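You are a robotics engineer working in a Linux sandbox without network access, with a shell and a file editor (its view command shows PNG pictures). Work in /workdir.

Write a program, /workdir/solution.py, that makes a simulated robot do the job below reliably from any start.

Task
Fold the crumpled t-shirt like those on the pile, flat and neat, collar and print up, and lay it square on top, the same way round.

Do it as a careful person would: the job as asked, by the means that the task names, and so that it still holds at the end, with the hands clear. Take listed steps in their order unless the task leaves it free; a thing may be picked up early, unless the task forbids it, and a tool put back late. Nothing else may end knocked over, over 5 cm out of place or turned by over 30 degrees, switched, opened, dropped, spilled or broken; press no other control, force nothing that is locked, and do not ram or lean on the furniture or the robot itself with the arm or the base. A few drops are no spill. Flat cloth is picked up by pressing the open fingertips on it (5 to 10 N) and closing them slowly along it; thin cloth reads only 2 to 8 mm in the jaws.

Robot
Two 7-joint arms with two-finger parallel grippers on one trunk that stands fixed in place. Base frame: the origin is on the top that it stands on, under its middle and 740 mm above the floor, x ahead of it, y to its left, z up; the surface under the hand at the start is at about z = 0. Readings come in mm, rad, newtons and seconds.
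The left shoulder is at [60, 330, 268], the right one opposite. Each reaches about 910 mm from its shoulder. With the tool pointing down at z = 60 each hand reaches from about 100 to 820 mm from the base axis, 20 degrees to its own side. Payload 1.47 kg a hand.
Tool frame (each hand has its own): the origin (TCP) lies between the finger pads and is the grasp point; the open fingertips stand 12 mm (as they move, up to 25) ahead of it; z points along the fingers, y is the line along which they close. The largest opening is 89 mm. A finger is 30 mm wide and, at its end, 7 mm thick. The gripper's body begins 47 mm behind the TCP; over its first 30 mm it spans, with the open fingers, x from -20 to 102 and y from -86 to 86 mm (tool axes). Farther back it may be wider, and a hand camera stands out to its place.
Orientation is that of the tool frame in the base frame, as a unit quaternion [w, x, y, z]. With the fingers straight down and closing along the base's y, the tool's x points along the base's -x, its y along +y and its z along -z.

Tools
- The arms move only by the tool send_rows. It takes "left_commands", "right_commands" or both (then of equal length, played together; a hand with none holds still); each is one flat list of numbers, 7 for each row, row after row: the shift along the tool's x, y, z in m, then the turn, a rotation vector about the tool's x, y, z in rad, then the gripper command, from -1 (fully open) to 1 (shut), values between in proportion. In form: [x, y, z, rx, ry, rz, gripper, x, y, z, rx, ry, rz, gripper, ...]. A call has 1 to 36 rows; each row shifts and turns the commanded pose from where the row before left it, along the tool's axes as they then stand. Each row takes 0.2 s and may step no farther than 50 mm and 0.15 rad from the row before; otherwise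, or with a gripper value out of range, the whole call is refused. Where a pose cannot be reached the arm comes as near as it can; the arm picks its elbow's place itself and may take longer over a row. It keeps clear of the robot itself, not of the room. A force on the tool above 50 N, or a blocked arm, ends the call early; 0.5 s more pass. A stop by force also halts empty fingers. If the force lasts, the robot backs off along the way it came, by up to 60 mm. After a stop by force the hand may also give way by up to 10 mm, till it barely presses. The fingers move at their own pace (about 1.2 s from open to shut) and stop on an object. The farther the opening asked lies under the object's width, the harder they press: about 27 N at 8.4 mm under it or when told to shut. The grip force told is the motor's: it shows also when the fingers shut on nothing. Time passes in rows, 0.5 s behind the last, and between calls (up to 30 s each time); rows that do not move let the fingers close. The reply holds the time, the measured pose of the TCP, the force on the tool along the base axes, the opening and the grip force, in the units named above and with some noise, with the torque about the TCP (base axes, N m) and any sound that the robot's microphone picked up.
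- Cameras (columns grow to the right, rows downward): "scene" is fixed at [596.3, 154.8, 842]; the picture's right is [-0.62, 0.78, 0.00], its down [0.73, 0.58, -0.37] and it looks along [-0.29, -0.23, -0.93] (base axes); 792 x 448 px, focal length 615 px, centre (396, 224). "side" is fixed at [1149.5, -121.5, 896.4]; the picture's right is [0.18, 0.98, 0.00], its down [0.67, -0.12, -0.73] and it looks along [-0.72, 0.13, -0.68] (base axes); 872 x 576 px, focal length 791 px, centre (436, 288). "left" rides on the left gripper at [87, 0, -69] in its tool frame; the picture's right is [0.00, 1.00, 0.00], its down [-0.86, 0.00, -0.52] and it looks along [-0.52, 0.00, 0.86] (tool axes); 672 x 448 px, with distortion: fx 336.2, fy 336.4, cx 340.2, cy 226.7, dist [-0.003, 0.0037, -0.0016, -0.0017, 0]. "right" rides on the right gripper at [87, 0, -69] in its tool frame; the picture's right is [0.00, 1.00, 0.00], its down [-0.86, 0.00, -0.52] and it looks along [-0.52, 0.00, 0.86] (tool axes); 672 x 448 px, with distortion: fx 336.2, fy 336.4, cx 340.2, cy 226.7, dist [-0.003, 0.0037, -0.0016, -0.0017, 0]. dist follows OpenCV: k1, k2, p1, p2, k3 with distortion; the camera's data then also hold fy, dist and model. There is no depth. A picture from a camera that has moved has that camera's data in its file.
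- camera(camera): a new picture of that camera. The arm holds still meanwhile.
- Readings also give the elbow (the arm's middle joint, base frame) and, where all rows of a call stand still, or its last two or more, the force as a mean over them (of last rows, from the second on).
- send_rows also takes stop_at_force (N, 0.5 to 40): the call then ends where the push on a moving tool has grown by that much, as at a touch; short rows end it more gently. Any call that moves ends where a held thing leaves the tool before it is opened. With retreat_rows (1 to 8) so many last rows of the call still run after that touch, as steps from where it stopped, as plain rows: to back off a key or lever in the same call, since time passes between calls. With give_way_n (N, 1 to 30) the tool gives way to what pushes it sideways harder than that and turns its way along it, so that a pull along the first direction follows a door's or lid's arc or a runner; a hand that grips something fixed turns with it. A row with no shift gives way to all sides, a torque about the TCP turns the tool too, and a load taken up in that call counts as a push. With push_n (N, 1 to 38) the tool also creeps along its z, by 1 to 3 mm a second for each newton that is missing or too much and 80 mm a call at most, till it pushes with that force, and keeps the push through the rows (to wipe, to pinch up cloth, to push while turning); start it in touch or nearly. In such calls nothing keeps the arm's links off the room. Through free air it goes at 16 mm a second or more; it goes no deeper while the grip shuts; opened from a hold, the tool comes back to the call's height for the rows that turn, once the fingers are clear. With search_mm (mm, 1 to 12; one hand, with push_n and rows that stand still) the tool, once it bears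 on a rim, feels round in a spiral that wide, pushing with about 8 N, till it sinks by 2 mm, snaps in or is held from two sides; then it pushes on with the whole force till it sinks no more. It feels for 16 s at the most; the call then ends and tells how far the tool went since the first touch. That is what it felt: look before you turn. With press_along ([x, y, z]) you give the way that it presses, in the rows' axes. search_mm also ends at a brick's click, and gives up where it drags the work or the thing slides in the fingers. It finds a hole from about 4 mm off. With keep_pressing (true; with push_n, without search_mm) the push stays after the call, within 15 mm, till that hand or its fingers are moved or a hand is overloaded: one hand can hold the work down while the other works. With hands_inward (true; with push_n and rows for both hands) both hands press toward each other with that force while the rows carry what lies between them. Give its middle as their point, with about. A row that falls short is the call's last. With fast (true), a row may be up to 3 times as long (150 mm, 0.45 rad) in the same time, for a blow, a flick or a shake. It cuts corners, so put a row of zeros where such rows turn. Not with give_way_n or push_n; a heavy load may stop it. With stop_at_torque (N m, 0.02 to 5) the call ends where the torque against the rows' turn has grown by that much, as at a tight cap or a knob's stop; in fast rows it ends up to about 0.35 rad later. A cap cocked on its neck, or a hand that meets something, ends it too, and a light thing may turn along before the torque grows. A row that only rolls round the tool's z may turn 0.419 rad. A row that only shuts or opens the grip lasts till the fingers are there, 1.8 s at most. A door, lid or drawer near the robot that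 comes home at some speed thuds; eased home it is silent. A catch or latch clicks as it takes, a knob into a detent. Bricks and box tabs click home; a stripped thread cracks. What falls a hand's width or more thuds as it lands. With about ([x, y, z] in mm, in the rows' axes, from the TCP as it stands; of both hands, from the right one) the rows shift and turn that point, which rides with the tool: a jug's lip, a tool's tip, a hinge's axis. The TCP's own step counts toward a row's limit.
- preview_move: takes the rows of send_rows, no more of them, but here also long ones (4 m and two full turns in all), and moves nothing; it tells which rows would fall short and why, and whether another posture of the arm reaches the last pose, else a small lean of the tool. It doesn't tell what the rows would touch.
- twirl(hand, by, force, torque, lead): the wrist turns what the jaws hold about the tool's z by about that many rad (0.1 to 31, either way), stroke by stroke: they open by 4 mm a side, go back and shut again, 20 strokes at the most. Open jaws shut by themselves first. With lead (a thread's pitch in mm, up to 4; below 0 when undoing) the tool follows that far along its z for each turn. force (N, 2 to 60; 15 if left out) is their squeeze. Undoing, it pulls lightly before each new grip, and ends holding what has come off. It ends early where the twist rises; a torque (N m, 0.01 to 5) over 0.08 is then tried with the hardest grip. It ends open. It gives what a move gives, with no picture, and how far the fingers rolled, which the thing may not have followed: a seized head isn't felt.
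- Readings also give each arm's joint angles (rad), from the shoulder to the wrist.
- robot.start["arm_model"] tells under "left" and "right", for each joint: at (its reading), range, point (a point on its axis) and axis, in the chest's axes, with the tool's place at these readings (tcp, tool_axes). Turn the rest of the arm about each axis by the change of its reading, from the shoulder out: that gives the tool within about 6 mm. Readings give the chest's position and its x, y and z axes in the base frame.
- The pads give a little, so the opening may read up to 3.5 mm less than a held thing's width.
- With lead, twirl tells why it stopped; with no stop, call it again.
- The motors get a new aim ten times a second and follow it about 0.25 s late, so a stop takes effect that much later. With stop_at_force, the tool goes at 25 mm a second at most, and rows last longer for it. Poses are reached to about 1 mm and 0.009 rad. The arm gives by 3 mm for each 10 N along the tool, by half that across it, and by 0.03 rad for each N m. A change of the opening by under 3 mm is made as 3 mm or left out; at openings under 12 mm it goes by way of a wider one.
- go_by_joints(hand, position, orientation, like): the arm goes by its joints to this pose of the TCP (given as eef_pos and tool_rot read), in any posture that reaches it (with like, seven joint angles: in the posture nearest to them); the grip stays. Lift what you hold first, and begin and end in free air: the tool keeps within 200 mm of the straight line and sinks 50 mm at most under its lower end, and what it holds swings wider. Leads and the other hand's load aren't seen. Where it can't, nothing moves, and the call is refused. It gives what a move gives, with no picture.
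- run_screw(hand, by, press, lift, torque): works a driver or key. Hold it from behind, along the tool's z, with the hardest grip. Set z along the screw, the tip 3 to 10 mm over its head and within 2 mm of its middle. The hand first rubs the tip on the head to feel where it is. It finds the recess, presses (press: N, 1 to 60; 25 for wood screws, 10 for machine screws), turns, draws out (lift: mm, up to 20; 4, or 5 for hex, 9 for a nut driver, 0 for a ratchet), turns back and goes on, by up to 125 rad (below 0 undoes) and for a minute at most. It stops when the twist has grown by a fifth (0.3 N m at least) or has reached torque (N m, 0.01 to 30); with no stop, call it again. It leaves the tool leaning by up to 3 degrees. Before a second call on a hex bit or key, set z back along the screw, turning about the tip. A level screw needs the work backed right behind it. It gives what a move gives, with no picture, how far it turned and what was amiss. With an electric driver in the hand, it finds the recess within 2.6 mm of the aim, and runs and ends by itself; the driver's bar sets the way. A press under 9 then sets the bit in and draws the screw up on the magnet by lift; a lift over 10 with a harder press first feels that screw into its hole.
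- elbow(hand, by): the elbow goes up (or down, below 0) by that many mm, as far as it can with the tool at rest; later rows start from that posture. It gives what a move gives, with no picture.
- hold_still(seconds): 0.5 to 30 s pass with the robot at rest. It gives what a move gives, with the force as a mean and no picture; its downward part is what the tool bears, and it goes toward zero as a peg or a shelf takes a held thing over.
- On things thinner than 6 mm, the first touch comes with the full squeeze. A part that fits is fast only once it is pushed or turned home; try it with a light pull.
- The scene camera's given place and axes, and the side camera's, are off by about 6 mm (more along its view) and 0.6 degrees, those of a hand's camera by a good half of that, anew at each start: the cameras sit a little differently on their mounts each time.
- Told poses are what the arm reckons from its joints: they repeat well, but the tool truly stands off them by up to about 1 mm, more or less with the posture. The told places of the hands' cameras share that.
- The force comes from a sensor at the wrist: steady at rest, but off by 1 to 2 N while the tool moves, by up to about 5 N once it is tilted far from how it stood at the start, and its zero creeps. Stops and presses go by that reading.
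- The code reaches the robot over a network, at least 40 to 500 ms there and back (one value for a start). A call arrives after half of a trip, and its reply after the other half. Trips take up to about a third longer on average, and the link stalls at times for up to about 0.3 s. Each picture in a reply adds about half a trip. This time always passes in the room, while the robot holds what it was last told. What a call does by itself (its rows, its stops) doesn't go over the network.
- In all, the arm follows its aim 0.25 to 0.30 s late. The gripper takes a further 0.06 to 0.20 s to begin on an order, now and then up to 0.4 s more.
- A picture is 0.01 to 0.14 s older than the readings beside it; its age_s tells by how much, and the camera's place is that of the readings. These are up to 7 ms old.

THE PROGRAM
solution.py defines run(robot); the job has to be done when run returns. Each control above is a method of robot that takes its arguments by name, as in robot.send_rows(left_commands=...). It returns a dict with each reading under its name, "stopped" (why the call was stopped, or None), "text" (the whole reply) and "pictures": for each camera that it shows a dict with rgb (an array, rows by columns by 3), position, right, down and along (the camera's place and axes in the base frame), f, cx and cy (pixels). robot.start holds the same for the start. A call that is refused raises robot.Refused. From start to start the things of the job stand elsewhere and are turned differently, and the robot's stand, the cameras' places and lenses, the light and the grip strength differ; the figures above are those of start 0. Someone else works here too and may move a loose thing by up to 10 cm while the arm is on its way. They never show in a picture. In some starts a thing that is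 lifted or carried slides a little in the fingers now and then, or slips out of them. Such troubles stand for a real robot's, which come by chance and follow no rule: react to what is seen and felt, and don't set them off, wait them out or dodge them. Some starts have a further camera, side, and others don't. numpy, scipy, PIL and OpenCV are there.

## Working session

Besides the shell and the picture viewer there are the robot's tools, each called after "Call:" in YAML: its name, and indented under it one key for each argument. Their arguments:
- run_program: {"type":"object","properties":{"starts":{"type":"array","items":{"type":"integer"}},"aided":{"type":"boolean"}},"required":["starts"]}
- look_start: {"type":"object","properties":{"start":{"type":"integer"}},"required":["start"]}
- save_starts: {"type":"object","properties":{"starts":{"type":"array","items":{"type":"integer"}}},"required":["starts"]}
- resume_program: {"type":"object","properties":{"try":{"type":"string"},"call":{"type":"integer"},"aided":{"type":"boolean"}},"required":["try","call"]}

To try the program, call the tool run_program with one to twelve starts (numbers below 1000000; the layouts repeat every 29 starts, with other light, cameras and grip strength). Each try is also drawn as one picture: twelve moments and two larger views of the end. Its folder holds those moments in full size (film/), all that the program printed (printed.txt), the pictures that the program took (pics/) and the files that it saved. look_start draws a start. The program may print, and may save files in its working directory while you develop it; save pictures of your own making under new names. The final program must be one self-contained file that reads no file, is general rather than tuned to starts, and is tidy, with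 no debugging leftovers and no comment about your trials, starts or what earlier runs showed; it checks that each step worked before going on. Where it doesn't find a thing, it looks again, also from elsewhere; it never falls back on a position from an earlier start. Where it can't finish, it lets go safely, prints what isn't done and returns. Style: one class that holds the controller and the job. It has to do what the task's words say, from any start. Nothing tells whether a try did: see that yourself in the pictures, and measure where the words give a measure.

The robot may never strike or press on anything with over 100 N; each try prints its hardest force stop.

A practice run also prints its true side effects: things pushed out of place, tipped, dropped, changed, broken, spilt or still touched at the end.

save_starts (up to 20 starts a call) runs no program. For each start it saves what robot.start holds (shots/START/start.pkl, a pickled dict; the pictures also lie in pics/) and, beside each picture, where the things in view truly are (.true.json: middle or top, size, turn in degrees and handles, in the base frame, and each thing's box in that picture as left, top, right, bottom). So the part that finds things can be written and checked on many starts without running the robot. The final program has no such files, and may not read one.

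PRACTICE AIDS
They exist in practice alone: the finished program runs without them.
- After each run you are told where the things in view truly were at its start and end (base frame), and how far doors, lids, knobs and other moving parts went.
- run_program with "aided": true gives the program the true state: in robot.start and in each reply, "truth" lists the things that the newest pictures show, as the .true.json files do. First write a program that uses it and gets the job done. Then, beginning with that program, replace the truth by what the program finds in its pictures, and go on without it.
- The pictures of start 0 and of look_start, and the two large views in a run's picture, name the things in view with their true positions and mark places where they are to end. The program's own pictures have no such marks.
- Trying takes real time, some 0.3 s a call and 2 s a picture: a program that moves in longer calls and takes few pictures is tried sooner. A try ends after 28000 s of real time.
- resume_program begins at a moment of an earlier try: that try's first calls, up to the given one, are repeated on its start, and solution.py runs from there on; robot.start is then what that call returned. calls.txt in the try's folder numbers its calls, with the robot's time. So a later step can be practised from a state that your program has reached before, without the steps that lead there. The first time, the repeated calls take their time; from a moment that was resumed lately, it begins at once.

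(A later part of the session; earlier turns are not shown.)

```bash
cd /workdir/w; sed -n 330,760p main.py
```

```text
        """The state with the wrist unwound and the fingers tilted away from the shoulder."""
        bearing = self.bearing(hand, place)
        return stance(place, z, bearing, lean * unit(bearing))

    def berth(self, hand):
        """Where a hand waits."""
        return flat(self.shoulder[hand]) + 330 * unit(15 if hand == "left" else -15)

    def waiting(self, hand):
        return self.upright(hand, self.berth(hand), 470, 31)

    def make_way(self, hand):
        """Send the other hand to wait, so that this one can work alone. If it holds the shirt, it keeps it over the table."""
        idle = other(hand)
        self.travel({idle: [self.nook(idle, self.berth(idle), 720) if self.holds(idle) else self.waiting(idle)]}, slack=80)

    def pair(self):
        """The middle between the hands, the azimuth from the right to the left one and their distance."""
        left, right = flat(self.tip("left")), flat(self.tip("right"))
        return (left + right) / 2, 90 + wrap(azimuth(left - right) - 90), abs(left - right)

    @staticmethod
    def apart(places, distance):
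        """The shifts that bring the hands from these places to at least this distance from each other."""
        middle = np.mean(list(places.values()))
        return {h: unit(azimuth(place - middle)) * max(distance / 2 - abs(place - middle), 0) * (len(places) - 1)
                for h, place in places.items()}

    def splay(self, angle, span):
        """The leans of both hands that keep their bodies and cameras apart when their holds are close."""
        inward = np.array([-1, 1])
        facing = inward * unit(np.array([self.state(h)[3] for h in HANDS]) - self.pair()[1]).real
        return inward * unit(angle) * np.clip((210 - span) / 3, 0, 28) * (0.65 + 0.35 * facing)

    def carry(self, ways, **options):
        """Move both hands as one, through (middle, azimuth, distance, z, lean); the last two may be given per hand."""
        last = [*self.pair(), np.array([self.tip(h)[2] for h in HANDS]), ways[0][4]]
        twist = {h: self.state(h)[3] - last[1] for h in HANDS}
        paths = {h: [] for h in HANDS}
        for way in ways:
            count = int(abs(way[1] - last[1]) // 18) + 1
            for t in np.linspace(0, 1, count + 1)[1:]:
                middle, angle, span, heights, leans = (a + (b - a) * t for a, b in zip(last, way))
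                for h, side, z, lean in np.broadcast(HANDS, (0.5, -0.5), heights, leans + self.splay(angle, span)):
                    place = middle + unit(angle) * span * side
                    bearing = self.bearing(h, place)
                    paths[h].append(stance(place, z, bearing + np.clip(angle + twist[h] - bearing, -155, 155), lean))
            last = way
        self.move(paths, **options)

    # ------------------------------------------------------------------ pinching

    def stances(self, hand, place, floor, ridge, goal, turn):
        """Costs and states for pinching up a ridge of this azimuth, which is then turned and brought to the goal."""
        heading, skew, lean = (grid.ravel() for grid in np.meshgrid(
            [ridge, ridge + 180], [0, -20, 20, -40, 40], [-15, -8, 0, 10, 20, 30, 38, 45, 52]))
        bearing = self.bearing(hand, place)
        heading = bearing + wrap(heading + skew - bearing)
        states = stance(place, floor, heading, lean * unit(heading))
        roll = np.maximum(abs(heading - bearing), abs(heading + turn - self.bearing(hand, goal)))
        cost = 2 * abs(skew) + abs(lean) + 3 * self.strain(hand, states) + 0.1 * roll + 4 * np.maximum(roll - 150, 0)
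        arrival = self.reachable(hand, stance(goal, PILE_TOP, heading + turn))
        return cost + np.maximum(self.depth(arrival, 34) - 20, 0), states

    def pinch(self, places, ridge, goals=None, opening=42.0, force=7.0, thickness=6.0, least=0.0):
        """Press the open fingertips on the cloth at these places and close them along it; tell where they hold it.

        A hand that gets less than `least` mm of cloth tries again, a little farther in."""
        goals = goals or places
        turn = 0.0
        if len(places) == 2:
            turn = np.diff([wrap(azimuth(p["left"] - p["right"]) - 90) for p in (places, goals)])[0]
        costs, states = {}, {}
        for h in HANDS:
            costs[h], states[h] = np.zeros(1), self.state(h)[None]
            if h in places:
                floor = PILE_TOP * (self.on_pile(places[h]) > -25)
                cost, options = self.stances(h, places[h], floor, ridge, goals[h], turn)
                if len(places) == 2:
                    cost -= 15 * (unit(options[:, 3]) / unit(azimuth(places[h] - places[other(h)]))).real
                best = np.argsort(cost)[:24]
                costs[h], states[h] = cost[best], options[best]
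        i, j = np.indices((len(costs["left"]), len(costs["right"]))).reshape(2, -1)
        gap = self.clearance(states["left"][i], states["right"][j])
        k = np.argmin(costs["left"][i] + costs["right"][j] + 0.3 * np.maximum(90 - gap, 0) + 5 * np.maximum(25 - gap, 0))
        todo, places = {h: states[h][index[k]] for h, index in zip(HANDS, (i, j)) if h in places}, dict(places)
        for attempt in range(3):
            wide = min(opening + 12 * attempt, OPEN)
            self.grip.update(dict.fromkeys(todo, wide))
            shifts = self.apart({h: places[h] for h in todo}, 250)
            self.travel({h: [state + stance(shift, thickness + self.depth(state[None], wide)[0] + rise, 0)
                             for shift, rise in ((shifts[h], 65), (0j, 10))] for h, state in todo.items()})
            closing = [wide] * 5 + list(np.linspace(wide, 12, 1 + int((wide - 12) / 9.9))[1:]) + [0]
            if len(todo) == 2 and all(norm(state[4:]) < 12 for state in todo.values()):
                self.fingers(todo, closing, push_n=force + attempt)
            else:
                for h in todo:
                    self.fingers([h], closing, push_n=force + attempt, press_along=self.axes(h).inv().apply(-UP).tolist())
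            todo = {h: state for h, state in todo.items() if not self.holds(h) or self.width(h) < least * (attempt == 0)}
            if not todo:
                return places
            self.fingers(todo, [wide])
            for h in todo:
                inward = 12 * unit(azimuth(places[other(h)] - places[h]) if len(places) == 2 else ridge)
                todo[h], places[h] = todo[h] + stance(inward, 0, 0), places[h] + inward
        raise RuntimeError("a pinch stays empty")

    def release(self, hands, sweep=0j, opening=34.0):
        """Let go, brush the pinched ridge over by sweep, and rise."""
        self.fingers(hands, [opening])
        ends = {h: self.state(h) + stance(sweep, 2, 0) for h in hands}
        shifts = self.apart({h: flat(end) for h, end in ends.items()}, 230)
        self.move({h: [end, end + stance(0.1 * sweep, 30, 0), end * [1, 1, 1, 1, 0.6, 0.6] + stance(shifts[h], 90, 0)]
                   for h, end in ends.items()}, slack=80)

    def stretch(self, limit, pull):
        """Draw the hands apart until the cloth between them is taut."""
        middle, angle, _ = self.pair()
        self.carry([(middle, angle, limit, self.tip("left")[2], 0j)], step=25, stop_at_force=pull, slack=80)
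        return self.pair()[2]

    # ------------------------------------------------------------------ seeing

    @staticmethod
    def project(picture, points):
        """Columns, rows and depths of points in a picture."""
        d = points - np.asarray(picture["position"])
        depth = np.maximum(d @ np.asarray(picture["along"]), 1e-3)
        x, y = (np.clip(d @ np.asarray(picture[axis]) / depth, -3, 3) for axis in ("right", "down"))
        k1, k2, p1, p2, k3 = picture.get("dist", (0,) * 5)
        r2 = np.minimum(x * x + y * y, 4)
        s = 1 + k1 * r2 + k2 * r2 ** 2 + k3 * r2 ** 3
        x, y = x * s + 2 * p1 * x * y + p2 * (r2 + 2 * x * x), y * s + p1 * (r2 + 2 * y * y) + 2 * p2 * x * y
        return x * picture["f"] + picture["cx"], y * picture.get("fy", picture["f"]) + picture["cy"], depth

    def study(self, hand, picture):
        """Add layers to a hand's picture: which pixels are not hidden by the robot, and which are cloth."""
        rgb = cv2.GaussianBlur(picture["rgb"].astype(np.float32), (0, 0), 0.7)
        grey = rgb.mean(2)
        rgb /= self.white.setdefault(hand, np.median(rgb[grey >= 0.75 * np.percentile(grey, 98)], 0))
        red, blue = rgb[..., 0], rgb[..., 2]
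        hidden = ((rgb.max(2) < 0.42) & (blue < 1.35 * red + 0.02)).astype(np.uint8)
        hidden[:int(0.58 * len(rgb))] = 0
        hidden = cv2.dilate(cv2.morphologyEx(hidden, cv2.MORPH_OPEN, np.ones((5, 5))), np.ones((11, 11)))
        cloth = ndimage.binary_fill_holes(ndimage.binary_opening(blue > 1.45 * red + 0.02, np.ones((2, 2))))
        robot = np.zeros_like(hidden)
        for h in HANDS:
            centres, radii = self.body(h, self.state(h)[None], np.array([self.now[h + "_elbow"]], float))
            count = len(radii) - 8 * (h == hand)
            for u, v, depth, radius in zip(*self.project(picture, centres[0, :count]), radii):
                if depth > 1.2 * radius:
                    cv2.circle(robot, (int(u), int(v)), int(1.3 * radius * picture["f"] / depth), 1, -1)
        clear = (hidden == 0) & (cloth | (robot == 0))
        layers = dict(clear=clear, cloth=2.0 * cloth - 1, orange=(red - blue > 0.12) & cloth, pale=red)
        return dict(picture, **{name: layer.astype(np.float32) for name, layer in layers.items()})

    def view(self, hands=HANDS):
        self.views = [self.study(h, self.call("camera", camera=h)["pictures"][h]) for h in hands]

    def look(self, place, hands=HANDS, z=435.0):
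        """Aim the cameras of free hands at a place and take pictures."""
        back = np.arange(100.0, 460.0, 30.0)
        states = {h: np.tile(self.state(h), (len(back), 1)) for h in HANDS}
        for h in hands:
            aim = place + (150j if h == "left" else -150j) * (len(hands) - 1) - flat(self.shoulder[h])
            out = np.clip(abs(aim) - back, 260, 620)
            lean = 31 + np.degrees(np.arctan2(abs(aim) - 100 - out, z + 125))
            states[h] = self.reachable(h, self.upright(h, flat(self.shoulder[h]) + out * unit(azimuth(aim)), z, lean))
            self.grip[h] = OPEN
        k = np.argmax(np.minimum(self.clearance(states["left"], states["right"]), 70))
        self.travel({h: [states[h][k]] for h in hands}, rest=1, slack=200)
        for h in hands:
            if self.wound(h) or norm(self.tip(h) - states[h][k, :3]) > 40:
                self.unwind(h)
                self.move({h: [states[h][k]]}, rest=1, slack=200)
        self.view(hands)

    def sample(self, view, layer, places, z):
        u, v, _ = self.project(view, solid(places, z))
        return ndimage.map_coordinates(view[layer], [v, u], order=1)

    def shade(self, layer, places, z):
        """A layer's value at these places, as a mean over the pictures that show them."""
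        weights = [self.sample(view, "clear", places, z) for view in self.views]
        total = sum(w * self.sample(view, layer, places, z) for w, view in zip(weights, self.views))
        return total / np.maximum(sum(weights), 0.5)

    def cloth(self, places, height=6.0, floor=0.0, pile=False):
        """1 where cloth of this height lies, -1 where none does, and 0 where the pictures don't tell.

        The pile has the shirt's colour, so unless pile is set, what is seen against it doesn't count."""
        total, weight = 0.0, 0.0
        for view in self.views:
            value = np.minimum(*(self.sample(view, "cloth", places, floor + z) for z in (0, height)))
            known = self.sample(view, "clear", places, floor + height / 2)
            if not pile:
                eye = view["position"]
                above = places + (flat(eye) - places) * PILE_TOP / eye[2]
                known *= (np.maximum(self.on_pile(places), self.on_pile(above)) < -12) | (value < 0)
                known *= local(self.brink, places).real < 0
            total, weight = total + value * known, weight + known
        return total / np.maximum(weight, 0.5)

    def edge(self, frame, start, way, guess, band=8.0, **options):
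        """How far the cloth reaches from a local place along a local way; where that is hidden, about the guess."""
        line = patch(0, guess + 170, -band, band, 2.0)
        total = np.cumsum(self.cloth(world(frame, start + way * line), **options).mean(1))
        before_gap = np.cumsum(np.maximum.accumulate(total) - total > 4) == 0
        level = line[before_gap & (total > total[before_gap].max() - 0.6), 0].real + 1
        return float(level.mean() if np.ptp(level) < 16 else np.clip(guess, level[0], level[-1]))

    def border(self, frame, start, way, guess, offsets, **options):
        """Fit a line to an edge: its distance from start, the turn that squares the frame with it, its roughness."""
        ends = [self.edge(frame, start + 1j * way * offset, way, guess, **options) for offset in offsets]
        slope, distance = np.polyfit(offsets, ends, 1)
        return distance, unit(-np.degrees(np.arctan(slope))), np.abs(ends - distance - slope * np.array(offsets)).max()

    def outline(self, near, radius, **options):
        """The places that the largest piece of cloth around here covers."""
        places = near + patch(-radius, radius, -radius, radius, 3.0)
        labels, count = ndimage.label(ndimage.binary_opening(self.cloth(places, **options) > 0.3, np.ones((3, 3))))
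        if not count:
            raise RuntimeError("the shirt is not in sight")
        return places[labels == 1 + np.argmax(np.bincount(labels.ravel())[1:])]

    @staticmethod
    def extreme(points, way):
        """The point that lies farthest along way."""
        reach = (points * abs(way) / way).real
        tips = points[reach > reach.max() - 7]
        return tips[np.argmin(abs(tips - tips.mean()))]

    def end(self, points, way):
        """Where to pinch the piece of cloth that reaches farthest along way, and the azimuth from its tip inward."""
        tip = self.extreme(points, way)
        inward = azimuth(points[abs(points - tip) < 45].mean() - tip)
        return tip + 26 * unit(inward), inward

    def prints(self, near, radius, z):
        """The frames of the prints that are seen around a place, the nearest first."""
        places = near + patch(-radius - 110, radius + 110, -radius - 110, radius + 110, 2.5)
        orange = self.shade("orange", places, z)
        labels, count = ndimage.label(ndimage.binary_dilation(orange > 0.3, iterations=5))
        frames = []
        for label in range(1, count + 1):
            points, weights = places[labels == label], orange[labels == label]
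            centre = np.average(points, weights=weights)
            across = unit(azimuth(np.average((points - centre) ** 2, weights=weights)) / 2)
            ends = np.percentile(((points[weights > 0.3] - centre) / across).real, [1, 99])
            text = patch(18, 46, -60, 60, 4.0)
            sides = [self.shade("pale", centre + way * text, z).mean() for way in (1j * across, -1j * across)]
            if ends[1] - ends[0] > 125 and abs(sides[0] - sides[1]) > 0.08 and abs(centre - near) < radius:
                frames.append((centre + across * ends.mean(), 1j * across * np.sign(sides[0] - sides[1])))
        return sorted(frames, key=lambda frame: abs(frame[0] - near))

    def on_pile(self, places, frame=None):
        """How far these places are inside the pile's outline."""
        inner = local(frame or self.pile, places) - PILE_MIDDLE
        return np.minimum(PILE_LENGTH / 2 - abs(inner.real), PILE_WIDTH / 2 - abs(inner.imag))

    def find_pile(self, near, radius):
        """Find the print that has the outline of a folded shirt around it. Tells whether there was one."""
        inner = PILE_MIDDLE + patch(-150, 130, -115, 115, 10.0)
        outer = PILE_MIDDLE + patch(-120, 120, -170, 170, 20.0)[:, [0, -1]]
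        for frame in self.prints(near, radius, PILE_TOP):
            inside, outside = (self.cloth(world(frame, part), 0, PILE_TOP, True) for part in (inner, outer))
            if (inside < -0.5).mean() < 0.03 and (inside > 0.5).mean() > 0.5 and (outside < -0.5).mean() > 0.25:
                self.pile = frame
                return True
        return False

    def find_brink(self):
        """Find the table's far edge, the sharpest step from pale to dark beyond the pile's fold. Tells whether there was one."""
        line = patch(100, 480, -900, 900, 4.0)[:, ::6]
        best = []
        for way in -self.pile[1] * unit(np.arange(-30, 31)):
            places = self.pile[0] + way * line
            pale, clear = self.shade("pale", places, 0), self.shade("clear", places, 0) > 0.9
            table = (self.cloth(places, pile=True) < 0) & clear
            step = np.clip(pale[:-4] - pale[4:], -0.2, 0.2) * table[:-4] * table[4:]
            score = ndimage.uniform_filter1d(step.sum(1), 3)
            best.append((score.max(), self.pile[0] + way * line[score.argmax() + 2, 0].real, way))
        score, *frame = max(best, key=lambda found: found[0])
        if score < 2:
            return False
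        self.brink = frame
        return True

    def headroom(self):
        """How far the table is seen to go on past the pile's far side."""
        places = world(self.pile, PILE_MIDDLE - 1j * (PILE_WIDTH / 2 + 50) - patch(-100, 140, 0, 300, 10.0))
        pale = np.median(self.shade("pale", places, 0), 0)
        return 40.0 + 10 * np.cumprod(pale > max(0.8 * pale[:4].max(), 0.5)).sum()

    # ------------------------------------------------------------------ choosing where to work

    def trespass(self, places):
        """How far these places are off the free part of the table."""
        posts = [(0j, 45)] + [(flat(self.shoulder[h]), 63) for h in HANDS]
        depth = local(self.brink, places).real
        back = min(local(self.brink, post).real for post, _ in posts) - 60
        aside = np.minimum(abs(np.imag(places)) - 440, 400 - np.real(places))
        return np.max([self.on_pile(places), depth, back - depth, aside] + [r - abs(places - post) for post, r in posts], 0)

    def crowding(self, places, weight, bay=None):
        """How bad it is for cloth to lie at these places. Far over the table's edge it must never lie."""
        depth = np.maximum(self.trespass(places), self.on_pile(places, bay))
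        return weight * (excess(depth + 35) + 0.02 * excess(depth + 130)) + 0.3 * excess(local(self.brink, places).real - 30)

    def effort(self, places, z):
        """How awkward it is for the hands to be at these places; a hand that has none waits in its berth."""
        cost, arms = 0.0, []
        for h in HANDS:
            base = flat(self.shoulder[h])
            place = np.asarray(places.get(h, self.berth(h)))
            arms.append(base + (place - base)[..., None] * np.linspace(0.3, 1, 5))
            if h in places:
                reach = abs(place - base)
                nearest = np.interp(z, (0, 20, 450, 620, 720), (225, 190, 150, 150, 290))
                cost = cost + excess(reach - 690) + excess(nearest - reach) + excess(150 - abs(arms[-1]).min(-1))
                cost = cost + 0.2 * (z < 200) * excess(local(self.brink, place).real + 60) + excess(100 + 0.12 * z - place.real)
                cost = cost + excess(np.minimum(abs(place.imag) - 420, 430 - place.real)) * (z < 200)
        return cost + excess(210 - abs(arms[0][..., None] - arms[1][..., None, :]).min((-1, -2)))

    def plan(self, cloth, moments, then, bay=None):
        """The cost and the frame of the best site for a drape.

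        cloth: (local place, weight) of what is to lie on the free table. moments: (hands' local places, z) on the
        way. then: the hands' local places for the next pinch. bay: where the pile is to stand by then."""
        def cost(frame):
            def at(places):
                return {h: world(frame, place) for h, place in places.items()}
            room = sum(self.crowding(world(frame, place), weight, bay) for place, weight in cloth)
            way = sum(self.effort(at(places), z) for places, z in moments) / len(moments)
            return room + 2 * way + self.effort(at(then), 0) + 0.005 * abs(frame[0] - here)

        here = self.pair()[0]
        origins, ways = patch(60, 780, -420, 420, 30.0), unit(np.arange(0, 360, 10))
        for _ in range(2):
            origins, ways = (grid.ravel() for grid in np.meshgrid(origins, ways))
            costs = cost((origins, ways))
            frame = origins[costs.argmin()], ways[costs.argmin()]
            origins, ways = frame[0] + patch(-30, 30, -30, 30, 6.0), frame[1] * unit(np.arange(-10, 11, 2))
        return costs.min(), frame

    def nook(self, hand, wish, z, clear_of=(), shun=np.inf):
        """The state near the wish in which a hand is at ease: over the table and away from the place to shun, or else
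        clear of these states of the other hand."""
        places = wish + patch(-300, 300, -300, 300, 20.0).ravel()
        states = self.upright(hand, places, z)
        cost = 0.1 * abs(places - wish) + self.effort({hand: places}, z)
        cost += excess(200 - abs((places + flat(self.tip(hand))) / 2 - flat(self.shoulder[hand])))
        if not clear_of:
            cost += self.crowding(places, 0.1) + 0.3 * excess(local(self.brink, places).real + 90) + excess(215 - abs(places - shun))
        for busy in clear_of:
            arms = {hand: self.reachable(hand, states), other(hand): self.reachable(other(hand), busy)}
            cost += excess(70 - self.gap(arms["left"], arms["right"])) + 0.2 * excess(280 - abs(places - flat(busy)))
        return states[cost.argmin()]

    @staticmethod
    def moments(holds, way, path):
        """The hands' local places and heights along a path of (offset along way from the holds, z)."""
        return [({h: place + way * offset for h, place in holds.items()}, z) for offset, z in path]

    @staticmethod
    def drape_path(hang, drag, floor=0.0):
        """The path on which hanging cloth of this length comes to lie straight behind the hands."""
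        return [(-hang - drag - 10, floor + hang + 35), (30 - 0.6 * (hang + drag), floor + 0.6 * hang), (-35, floor + 70)]

    # ------------------------------------------------------------------ draping

    def hoist(self, z, shift=0j):
        middle, angle, span = self.pair()
        self.carry([(middle + shift, angle, span, z, 0j)], slack=60)

    def landing(self, places, floor, back, splay):
        """The heights and the lean with which the hands set their holds down, pointing back along the cloth if they can."""
        leans = back * np.array([28, 20, 10, 0])
        cost, states, heights = -2 * abs(leans), [], []
        for h, place, aside in zip(HANDS, places, splay):
            z = max(floor, PILE_TOP * (self.on_pile(place) > -40))
            states.append(self.reachable(h, stance(place, z, self.state(h)[3], leans + aside)))
            heights.append(z + 8 + self.depth(states[-1], 34))
            cost += 3 * self.strain(h, states[-1]) + heights[-1]
        k = np.argmin(cost + 2 * np.maximum(40 - self.clearance(*states), 0))
        return np.array(heights)[:, k], leans[k]

    def drape(self, frame, holds, way, path, span, floor=None, step=40.0, gaze=0.0):
        """Bring the hanging shirt over the start of the path and run along it.

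        With a floor, the holds are set down on it. With gaze, each hand ends tilted so far back along the cloth."""
        middle, line = (holds["left"] + holds["right"]) / 2, holds["left"] - holds["right"]
        angle = 90 + wrap(azimuth(frame[1] * line) - 90)
        ways = [(world(frame, middle + way * offset), angle, span, z, 0j) for offset, z in path]
        here, facing, _ = self.pair()
        self.carry([(here + (ways[0][0] - here) * 0.25, facing + (angle - facing) * 0.25, span, path[0][1], 0j), ways[0]], rest=2, slack=60)
        ways[-1] = (*ways[-1][:4], -frame[1] * way * gaze)
        if floor is not None:
            z, lean = self.landing([world(frame, holds[h]) for h in HANDS], floor, -frame[1] * way, self.splay(angle, span))
            ways[-1] = (*ways[-1][:2], (span + abs(line)) / 2, np.maximum(ways[-1][3], z + 20), lean)
            ways.append((world(frame, middle), angle, abs(line), z, lean))
        self.carry(ways[1:], step=step, slack=60)

    # ------------------------------------------------------------------ the job

    def survey(self):
        """Find the pile and the table's edge."""
        for h in HANDS:
            self.unwind(h)
        self.view()
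        for elsewhere in (None, 450 + 400j, 650 + 100j, 500 - 350j):
            if elsewhere is not None:
                self.look(elsewhere, z=520)
            if self.find_pile(450 + 0j, 750) and self.find_brink():
                places = patch(300, 440, -100, 100, 10.0)
                self.middle = places.flat[np.argmin(self.trespass(places) + 0.3 * abs(places - 400))]
                if not self.home:
                    robot = local(self.brink, 0j)
                    room = abs(robot.real) + abs(robot.imag - local(self.brink, world(self.pile, PILE_MIDDLE)).imag)
                    self.leeway = max(min(ROOM - room, self.headroom() - 50), 0)
                return
        raise RuntimeError("the pile or the table's edge is not in sight")

    def take_lobe(self):
        """Pinch the lobe that sticks out farthest from the lying shirt, and tell with which hand."""
        places = patch(0, 900, -700, 700, 4.0)
        for elsewhere in (None, 420, 420 - 250j, 420 + 250j):
            if elsewhere is not None:
                self.look(elsewhere)
            inside = ndimage.distance_transform_edt(self.cloth(places, 40) > 0.3)
            if inside.max() > 8:
```

```bash
cd /workdir/w; sed -n 760,1168p main.py
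```

```text
            if inside.max() > 8:
                break
        else:
            if self.stacked:
                return self.take_back()
            raise RuntimeError("the shirt is not in sight")
        middle = places.flat[inside.argmax()]
        self.look(middle)
        hand, place, ridge = self.lobe(self.outline(middle, 360, height=12))
        self.make_way(hand)
        self.pinch({hand: place}, ridge, thickness=20)
        return hand

    def lobe(self, points):
        """The hand, the place and the ridge for the point that is farthest from the cloth's broad parts."""
        cells = np.round([(points.real - points.real.min()) / 3, (points.imag - points.imag.min()) / 3]).astype(int) + 1
        mask = np.zeros(cells.max(1) + 2, bool)
        mask[tuple(cells)] = True
        inside = 3 * ndimage.distance_transform_edt(ndimage.binary_fill_holes(mask))
        out, nearest = ndimage.distance_transform_edt(inside < min(45, inside.max()), return_indices=True)
        efforts = np.array([self.effort({h: points}, 0) + 15 * (h == "left") for h in HANDS])
        k = np.argmax(3 * out[tuple(cells)] - 0.5 * efforts.min(0) - 0.3 * excess(self.trespass(points) + 15))
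        way = flat(cells[:, k] - nearest[:, cells[0, k], cells[1, k]])
        return (HANDS[efforts[:, k].argmin()], *self.end(points[abs(points - points[k]) < 75], way or 1))

    def take_back(self):
        """Pinch the shirt that lies badly on the pile by a shoulder, and tell with which hand."""
        frame = self.top_print() or self.pile
        self.make_way("right")
        self.pinch({"right": world(frame, SHOULDER - 30 + 90j)}, azimuth(-frame[1]), opening=60, thickness=14)
        return "right"

    def take_end(self, free, near, way):
        """Pinch the end that the last picture shows trailing along way, with the other hand out of the way; tell where."""
        holder = other(free)
        place, ridge = self.end(self.outline(near, 300), way)
        arms = {holder: self.state(holder)[None], free: self.reachable(free, self.upright(free, place, 0))}
        if self.gap(arms["left"], arms["right"])[0] < 25:
            self.travel({holder: [self.nook(holder, flat(self.tip(holder)), 200, [arms[free][0]])]}, slack=200)
            self.look(place, [free], 370)
            place, ridge = self.end(self.outline(place, 300), way)
        return self.pinch({free: place}, ridge)[free]

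    def take_lowest(self, holder):
        """Let the shirt hang from one hand, trail its lowest tip on the table and take that with the other."""
        free = other(holder)
        path = self.moments({holder: 0j}, 1, [(-120, 800), (-70, 720), (410, 500), (430, 400)])
        cloth = [(place + side, weight) for place, weight in ((-70, 0.1), (0, 1), (90, 1), (200, 0.3), (340, 0.05)) for side in (80j, -80j)]
        _, frame = self.plan(cloth, path, {holder: 430, free: 50})
        here = self.state(holder)
        way = [self.upright(holder, world(frame, places[holder]), z) for places, z in path]
        self.travel({free: [self.waiting(free)] * 2, holder: [stance(flat(here), max(here[2], 380), here[3]), way[0]]}, rest=3, slack=60)
        self.move({holder: way[1:]}, slack=60)
        self.look(world(frame, 100), [free], 370)
        self.take_end(free, world(frame, 100), -frame[1])

    def spread(self):
        """Raise both holds, draw them apart and tell how far they go."""
        half = 0.5j * np.clip(norm(self.tip("left") - self.tip("right")) - 20, 250, 560)
        self.travel({h: [self.state(h) + stance(0j, max(70 - self.tip(h)[2], 0), 0), self.upright(h, self.middle + side, 560)]
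                     for h, side in zip(HANDS, (half, -half))}, slack=60)
        return self.stretch(730, 3.0)

    def find_hem(self, frame, least):
        """The frame on the hem, pointing outward, if at least this share of a hem's outline is seen about here."""
        across = np.linspace(-1, 1, 13)
        bow = 20 * (1 - across ** 2)
        inner = np.r_[bow - 14 + 200j * across, -60 + 150j * across[::3], -40 + 195j, -40 - 195j, -65 + 190j, -65 - 190j]
        outer = np.r_[bow + 14 + 230j * across, -5 + 252j, -5 - 252j, -30 + 255j, -30 - 255j]
        origins, ways = (grid.ravel() for grid in np.meshgrid(
            world(frame, patch(-110, 140, -130, 130, 8.0)), frame[1] * unit(np.arange(-24, 25, 3))))
        seen = self.cloth(world((origins[:, None], ways[:, None]), np.r_[inner, outer]))
        score = np.c_[seen[:, :len(inner)], -seen[:, len(inner):]].mean(1)
        best = score > score.max() - 0.01
        return (origins[best].mean(), unit(azimuth(ways[best].mean()))) if score.max() >= least else None

    def take_corners(self, hem, order):
        """Pinch the side seams just inside the corners of the hem; order tells which hand takes which."""
        points, places = local(hem, self.outline(hem[0], 330)), {}
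        for h, side in zip(order, (1j, -1j)):
            near = points[abs(points - 220 * side) < 70]
            start = (self.extreme(near, 1 + side) if len(near) else 220 * side) - 32 - 60 * side
            places[h] = world(hem, start + side * (min(self.edge(hem, start, side, 60), 85) - 18))
        self.pinch(places, azimuth(hem[1]) + 90)

    def drape_site(self, free, span, side):
        """The cost, the frame, the holds, the path and the place of the lowest tip for draping what hangs below two holds."""
        holds = {"left": side * span / 2, "right": -side * span / 2}
        if span > SPANS[2]:
            path, tip = [(-110, 490), (170, 310)], 0.4 * holds[free]
            cloth = [(tip + 20 + 50j, 1), (tip + 20 - 50j, 1), (tip - 80, 1), (-tip, 0.05), (tip - 210, 0.1), (-tip - 210, 0.1)]
            then = {free: tip, other(free): 0.8 * holds[other(free)] - 230}
        else:
            path, tip = [(-60, 575), (180, 335)], 130 - 0.3 * holds[free] if span < SPANS[1] else -20
            cloth = [(place, weight) for way in (1j, -1j) for place, weight in (
                (10 + SIDE * way, 1), (-30 + SIDE * way, 1), (-90 + SIDE * way, 0.2), (tip, 0.5), (-230 + 150 * way, 0.03), (-300, 0.02))]
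            then = {"left": side * 210 - 30, "right": -side * 210 - 30}
        return (*self.plan(cloth, self.moments(holds, -1, path), then), holds, path, tip)

    def let_down(self, free, span):
        """Drape what hangs below the two holds, let go with one hand and look with it.

        Tells the frame of the drape, the holds in it, and where the lowest tip is expected."""
        holder = other(free)
        _, frame, holds, path, tip = min((self.drape_site(free, span, side) for side in (1j, -1j)), key=lambda site: site[0])
        self.drape(frame, holds, -1, path, span - 12)
        tip = world(frame, tip)
        nook = self.nook(free, world(frame, 0.55 * holds[free] - 235), 120, shun=tip)
        aside = self.nook(holder, world(frame, 0.8 * holds[holder] - 230), 200, [nook, self.upright(free, tip, 0)])
        self.travel({free: [nook], holder: [aside]}, slack=80)
        self.release([free], opening=60)
        self.look(tip, [free], 400)
        return frame, holds, tip

    def take_tip(self, free, span):
        """Exchange one hand's hold for the tip that hangs below the two, and tell whether that hung on this hand's side."""
        frame, holds, tip = self.let_down(free, span)
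        return (local(frame, self.take_end(free, tip, frame[1])) / holds[free]).real > 0

    def take_hem(self, free, span):
        """Tell whether the hem hangs below the two holds. If it does, exchange them for its corners."""
        holder = other(free)
        frame, holds, _ = self.let_down(free, span)
        if not self.find_hem(frame, 0.91):
            return False
        self.travel({holder: [self.nook(holder, world(frame, 0.5 * holds[holder] - 245), 120)]}, slack=80)
        self.release([holder], opening=60)
        self.look(world(frame, -40))
        hem = self.find_hem(frame, 0.75)
        if not hem:
            raise RuntimeError("the hem doesn't lie flat")
        self.take_corners(hem, HANDS if holds["left"].imag > 0 else HANDS[::-1])
        return True

    def take_first(self):
        """Get one hand a hold on the shirt and the pile out of the way, and tell which hand that is."""
        holder = next((h for h in HANDS if self.holds(h)), None) or self.take_lobe()
        self.stacked = False
        home = self.home or self.pile
        depot = world(home, -1j * self.leeway), home[1]
        if abs(local(depot, self.pile[0]).imag) > 40:
            if holder == "left":
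                self.take_lowest(holder)
                self.fingers([holder], [60])
                holder = "right"
            self.slide_pile(depot)
        return holder

    def open_out(self):
        """Go from tip to tip until the hands hold the two corners of the hem.

        Below a sleeve hangs the far corner of the hem, below these two the other sleeve, and below both sleeves the
        hem. How far the hands can be drawn apart tells which tips they hold, and so which of them has to let go."""
        free, expected = other(self.take_first()), None
        self.take_lowest(other(free))
        while self.now["clock"] < PATIENCE:
            span = self.spread()
            held = (None, "one side", "sleeves", "diagonal")[np.searchsorted(SPANS, span)]
            if held == "diagonal":
                expected = "sleeves" if self.take_tip(free, span) else "one side"
            elif held == expected == "one side":
                free, expected = other(free), "sleeves"
                self.take_tip(free, span)
            elif expected and held == "sleeves" and self.take_hem(free, span):
                return
            else:
                free, expected = free if expected else other(free), None
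                self.fingers([free], [60])
                self.take_lowest(other(free))
        raise RuntimeError("the hem doesn't come to hang straight")

    def share(self, frame, ends):
        """Give two local places to the hands, whichever way is easier."""
        return min((dict(zip(HANDS, order)) for order in (ends, ends[::-1])),
                   key=lambda holds: self.effort({h: world(frame, place) for h, place in holds.items()}, 0))

    def lay_out(self):
        """Lay the shirt out from its hem with the print up; the hem's end is let down in pleats."""
        end = FOLD - 160
        path = [(-540, 695), (-245, 480), (-115, 372), (0, 250)]
        holds = {"left": end + 215j, "right": end - 215j}
        cloth = [(place, weight) for side in (1j, -1j) for place, weight in (
            (SHOULDER + 150 * side, 0.02), (50 + 270 * side, 0.02), (20 + 90 * side, 0.3), (FOLD + 80 * side, 0.5),
            (FOLD + SIDE * side, 1), (end + SIDE * side, 0.3))]
        _, frame = self.plan(cloth, self.moments(holds, -1, path + [(0, 30)]), {"left": FOLD + 210j, "right": FOLD - 210j})
        room = [abs(world(frame, holds[h] - path[-2][0] - 170) - flat(self.shoulder[h])) for h in HANDS]
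        gaze = np.interp(room, (90, 160), (15, 45))
        span = self.spread()
        if not 360 < span < 510:
            raise RuntimeError("the hands don't hold the hem")
        self.drape(frame, holds, -1, path[:-1], span - 10, gaze=gaze)
        self.view()
        prints = [found for found in self.prints(frame[0], 190, 6) if abs(found[0] - self.pile[0]) > 60]
        if not prints or abs(azimuth(prints[0][1] / frame[1])) > 25:
            raise RuntimeError("the shirt doesn't come to lie with its print up")
        self.carry([(world(frame, end - offset), self.pair()[1], span - 15, z, 0j) for offset, z in (path[-1], (0, 32))], slack=60)
        self.release(HANDS, opening=50)
        self.shirt = frame

    def find_shirt(self, z):
        """Look for the print where the shirt was laid, and from elsewhere if it isn't there."""
        for aside in (0, -120):
            self.look(world(self.shirt, 20) + aside)
            self.find_pile(self.pile[0], 130)
            frames = [frame for frame in self.prints(self.shirt[0], 160, z) if abs(frame[0] - self.pile[0]) > 150]
            if frames:
                return frames[0]
        raise RuntimeError("the print is not in sight")

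    def halve(self):
        """Pinch both side seams at the fold, and drape the shirt with the hem half under the chest."""
        frame = self.find_shirt(6)
        frame = frame[0], unit(azimuth(frame[1] + self.shirt[1]))
        widths = [min(self.edge(frame, FOLD - 40 * k, side, SIDE, band=12) + 10 * k for k in (0, 1)) for side in (1j, -1j)]
        if not 400 < sum(widths) < 520:
            raise RuntimeError("the shirt doesn't lie flat")
        ends = self.share(frame, [FOLD + 1 + side * (width - 18) for side, width in zip((1j, -1j), widths)])
        lip = 21
        holds = {h: FOLD + lip + 220j * np.sign(place.imag) for h, place in ends.items()}
        path = self.drape_path(COLLAR - FOLD - lip, 30)
        crease = {"left": SHOULDER - 22 + 1j * CREASE, "right": FOLD + 18 + 1j * CREASE}
        cloth = [(crease["left"] + 10 + 20j, 1.5), (crease["left"] + 10 - 20j, 1.5), (40 + 1j * CREASE, 1), (crease["right"], 1),
                 (FOLD + 1j * SIDE, 0.1), (50 + 300j, 0.01), (COLLAR, 0.02), (40, 0.3), (FOLD, 0.3), (FOLD - 1j * CREASE, 0.05),
                 (FOLD - 180j, 0.02), (SHOULDER - 100j, 0.005)]
        _, site = self.plan(cloth, self.moments(holds, -1, path + [(0, 20)]), crease, self.bay())
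        self.pinch({h: world(frame, place) for h, place in ends.items()}, azimuth(frame[1]) + 90,
                   {h: world(site, place) for h, place in holds.items()}, opening=2 * lip)
        self.hoist(200)
        self.drape(site, holds, -1, path, self.stretch(510, 3.5) - 5, floor=0)
        self.release(HANDS, -25 * site[1])
        self.shirt = site

    def overreach(self, pile):
        """By how much the far crease is beyond the right hand's reach if the pile stands in this frame."""
        farthest = world(pile, complex(FOLD + 18, CENTRE - CREASE - 10 - BEYOND))
        return abs(farthest - flat(self.shoulder["right"])) - REACH

    def bay(self):
        """Where the pile has to stand for the right hand to reach across it: as little toward that hand as will do."""
        home = self.home or self.pile
        origins = world(home, 1j * np.arange(min(local(home, self.pile[0]).imag, 0), 400.0, 5.0))
        return origins[np.argmax(self.overreach((origins, home[1])) < 0)], home[1]

    def beside(self, frame, side, gap):
        """The state in which the left hand stands on the table this far from a side of the pile."""
        out = frame[1] * side
        place = world(frame, PILE_MIDDLE + side * (PILE_WIDTH / 2 + 18 + gap))
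        state = self.reachable("left", stance(place, 10, azimuth(out)))
        lean, z = flat(state[0, 4:]), self.depth(state, self.grip["left"])[0] + (5 if self.grip["left"] < OPEN else -5)
        return stance(place + 0.5 * out * max((lean / out).real, 0), z, azimuth(out), lean)

    def shove(self, goal):
        """Slide the pile sideways toward this frame with the left hand's fingertips.

        Both tips have to meet the lowest shirt. Open, they keep the pile from turning; a hand that has to lean
        holds them together instead, and goes only a part of the way."""
        side = -1j * np.sign(local(self.pile, goal[0]).imag)
        self.grip["left"] = OPEN
        lean = norm(self.beside(self.pile, side, 25)[4:])
        if lean > 5:
            self.grip["left"], way = 16, goal[0] - self.pile[0]
            goal = self.pile[0] + way * min(1, (40 + 4.5 * lean) / abs(way)), goal[1]
        start, end, clear = self.beside(self.pile, side, 25), self.beside(goal, side, 0), self.beside(goal, side, 25)
        self.make_way("left")
        self.travel({"left": [start + stance(0j, rise, 0) for rise in (160, 62)]}, slack=40)
        self.move({"left": [start]}, stop_at_force=8)
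        if self.tip("left")[2] > start[2] + 7:
            raise RuntimeError("the fingers don't get down beside the pile")
        self.home = self.home or self.pile
        self.move({"left": [end]}, step=25)
        self.pile = goal
        self.move({"left": [clear, clear + stance(0j, 130, 0)]}, slack=40)

    def draw_pile(self):
        """Slide the pile as far toward the right hand as that needs to reach across it."""
        for _ in range(4):
            self.look(world(self.pile, PILE_MIDDLE), ["left"])
            if not self.find_pile(self.pile[0], 160):
                self.survey()
            if self.overreach(self.pile) < 14:
                return
            self.shove(self.bay())
        raise RuntimeError("the pile doesn't come within reach")

    def top_print(self, aim=PILE_MIDDLE):
        """Look down on the pile with the nearest free hand and tell the frame of the print on top, if one is seen."""
        hand = min(HANDS, key=lambda h: (self.holds(h), abs(self.pile[0] - flat(self.shoulder[h]))))
        self.make_way(hand)
        self.look(world(self.pile, aim), [hand])
        return next(iter(self.prints(self.pile[0], 130, PILE_TOP + 25 * self.stacked)), None)

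    def slide_pile(self, goal):
        """Slide the pile sideways to this frame; the print on top shows how far it has come."""
        before = None
        for _ in range(4):
            if abs(local(goal, self.pile[0]).imag) < 20:
                return
            before, start = before or self.top_print(), self.pile
            self.shove(goal)
            after = self.top_print()
            if before and after:
                self.pile = world(after, local(before, start[0])), start[1] * after[1] / before[1]
            before = after
        raise RuntimeError("the pile doesn't slide to its place")

    def return_pile(self):
        if self.home:
            self.slide_pile(self.home)
            self.home = None

    def squared(self, frame):
        """The print's frame squared with the fold edge, and where that edge lies in it."""
        distance, turn, _ = self.border(frame, 0j, -1, -FOLD, np.linspace(-170, 130, 9), height=10)
        if abs(azimuth(turn)) > 12 or abs(distance + FOLD) > 35:
            raise RuntimeError("the fold doesn't lie square under the print")
        return (frame[0], frame[1] * turn), -distance

    def shear(self, frame):
        """How far the shoulder has come to lie aside from the print, as the collar's point shows."""
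        places = patch(150, 260, 20, 120, 2.0)
        places = places[self.cloth(world(frame, places), 10) > 0.3]
        point = self.extreme(places, 1 + 0.15j) if len(places) else None
        if point is None or self.cloth(world(frame, point + np.array([16, 16 + 12j, 16 - 12j])), 10).max() > -0.5:
            return 0.0
        return 0.75 * np.clip(point.imag - NECK, -36, 12)

    def tuck(self):
        """Hang the halved shirt from one crease, lay its other side on the pile first and the rest back over that."""
        frame = self.find_shirt(10)
        shear = {"left": 1j * self.shear(frame), "right": 0}
        frame, fold = self.squared(frame)
        lip, line = 28, CREASE - 6
        hang, far = SLEEVE + line - lip, lip - 2 * CREASE - 4
        path = [(offset, z + PILE_TOP) for offset, z in (
            (far + hang - 235, hang + 35), (far + 85 - BEYOND, 355), (far - BEYOND, 280), (far + 25 - BEYOND, 260), (far + 45, 225), (-35, 70))]
        shoulder = min(self.edge(frame, 1j * CREASE + shear["left"], 1, SHOULDER, height=10), SHOULDER + 10, 2 * fold - HEM + 5)
        options = shoulder - np.arange(22.0, 70.0, 4.0) + 1j * line + shear["left"]
        ends = {"left": options[np.argmin(np.maximum(self.on_pile(world(frame, options)), -36))], "right": complex(fold + 18, line)}
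        site = world(self.pile, complex(PILE_MIDDLE - (fold + COLLAR - 22) / 2, CENTRE)), self.pile[1]
        taken = self.pinch({h: world(frame, end) for h, end in ends.items()}, azimuth(frame[1]),
                           {h: world(site, end - 1j * lip) for h, end in ends.items()}, opening=62, force=8, thickness=12, least=4.4)
        holds = {h: local(frame, place) - shear[h] - 1j * (lip + 4) for h, place in taken.items()}
        self.hoist(200, -70j * frame[1])
        span = self.stretch(abs(holds["left"] - holds["right"]) * 1.1, 4.5) - 4
        self.stacked = True
        self.drape(site, holds, 1j, path, span, floor=PILE_TOP + 8, step=30)
        self.release(HANDS, 25j * site[1])

    def inspect(self):
        """Compare the shirt on the pile with the pile's own top shirt."""
        frame = self.top_print(FOLD + 20 - 40j)
        if not frame:
            raise RuntimeError("the print doesn't show on top of the pile")
        offset, turn = local(self.pile, frame[0]), azimuth(frame[1] / self.pile[1])
        beyond = -self.on_pile(self.outline(world(self.pile, PILE_MIDDLE), 330, height=0, floor=PILE_TOP + 28, pile=True)).min()
        print(f"The print lies {offset.real:.0f} mm along and {offset.imag:.0f} mm across from the pile's, turned by {turn:.0f} degrees; "
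              f"the cloth reaches {beyond:.0f} mm past the pile's edges.")
        if abs(offset.real) > 30 or abs(offset.imag) > 25 or abs(turn) > 8 or beyond > 27:
            raise RuntimeError("the shirt doesn't lie square on the pile")

    def attempt(self, *steps):
        """Run each of these steps, whether or not the ones before it work."""
        for step in steps:
            try:
                step()
            except TROUBLE as trouble:
                print("While getting clear:", trouble)

    def put_down(self, hand):
        """Lay what a hand holds on the free part of the table."""
        self.travel({hand: [self.nook(hand, self.middle, z) for z in (500, 60)]}, slack=80)
        self.release([hand], opening=60)

    def recover(self, keep):
        """Get both arms free. With keep, one hand may keep its hold."""
        held = [h for h in HANDS if self.holds(h)][-1:]
        free = [h for h in HANDS if h not in held]
        self.attempt(lambda: self.fingers(free, [60]),
                     lambda: self.travel({h: [self.state(h) + stance(side, max(200 - self.tip(h)[2], 0), 0)] for h, side in zip(HANDS, (50j, -50j))}),
                     lambda: self.travel({h: [self.waiting(h)] for h in free}),
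                     lambda: [self.unwind(h) for h in HANDS if self.wound(h)])
        if held and not keep:
            self.stacked = False
            self.attempt(lambda: self.put_down(held[0]), lambda: self.fingers(held, [60]))
        if keep and not any(map(self.holds, HANDS)):
            self.attempt(lambda: self.look(self.middle))

    def work(self):
        """Do the job, starting over from wherever the shirt is when a step doesn't work."""
        for count in range(1, ATTEMPTS + 1):
            try:
                if not self.brink:
                    self.survey()
                for step in (self.open_out, self.lay_out, self.halve, self.draw_pile, self.tuck, self.inspect):
                    step()
                break
            except TROUBLE as trouble:
                again = count < ATTEMPTS and self.now["clock"] + OPENING_TIME < PATIENCE
                print("Starting over:" if again else "The shirt isn't folded neatly onto the pile:", trouble)
                self.recover(again)
                if not again:
                    break
        self.attempt(self.return_pile, lambda: self.travel({h: [self.waiting(h)] for h in HANDS}, slack=80))
        if self.home:
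            print("The pile isn't back in its place.")


def run(robot):
    ShirtFolder(robot).work()
```

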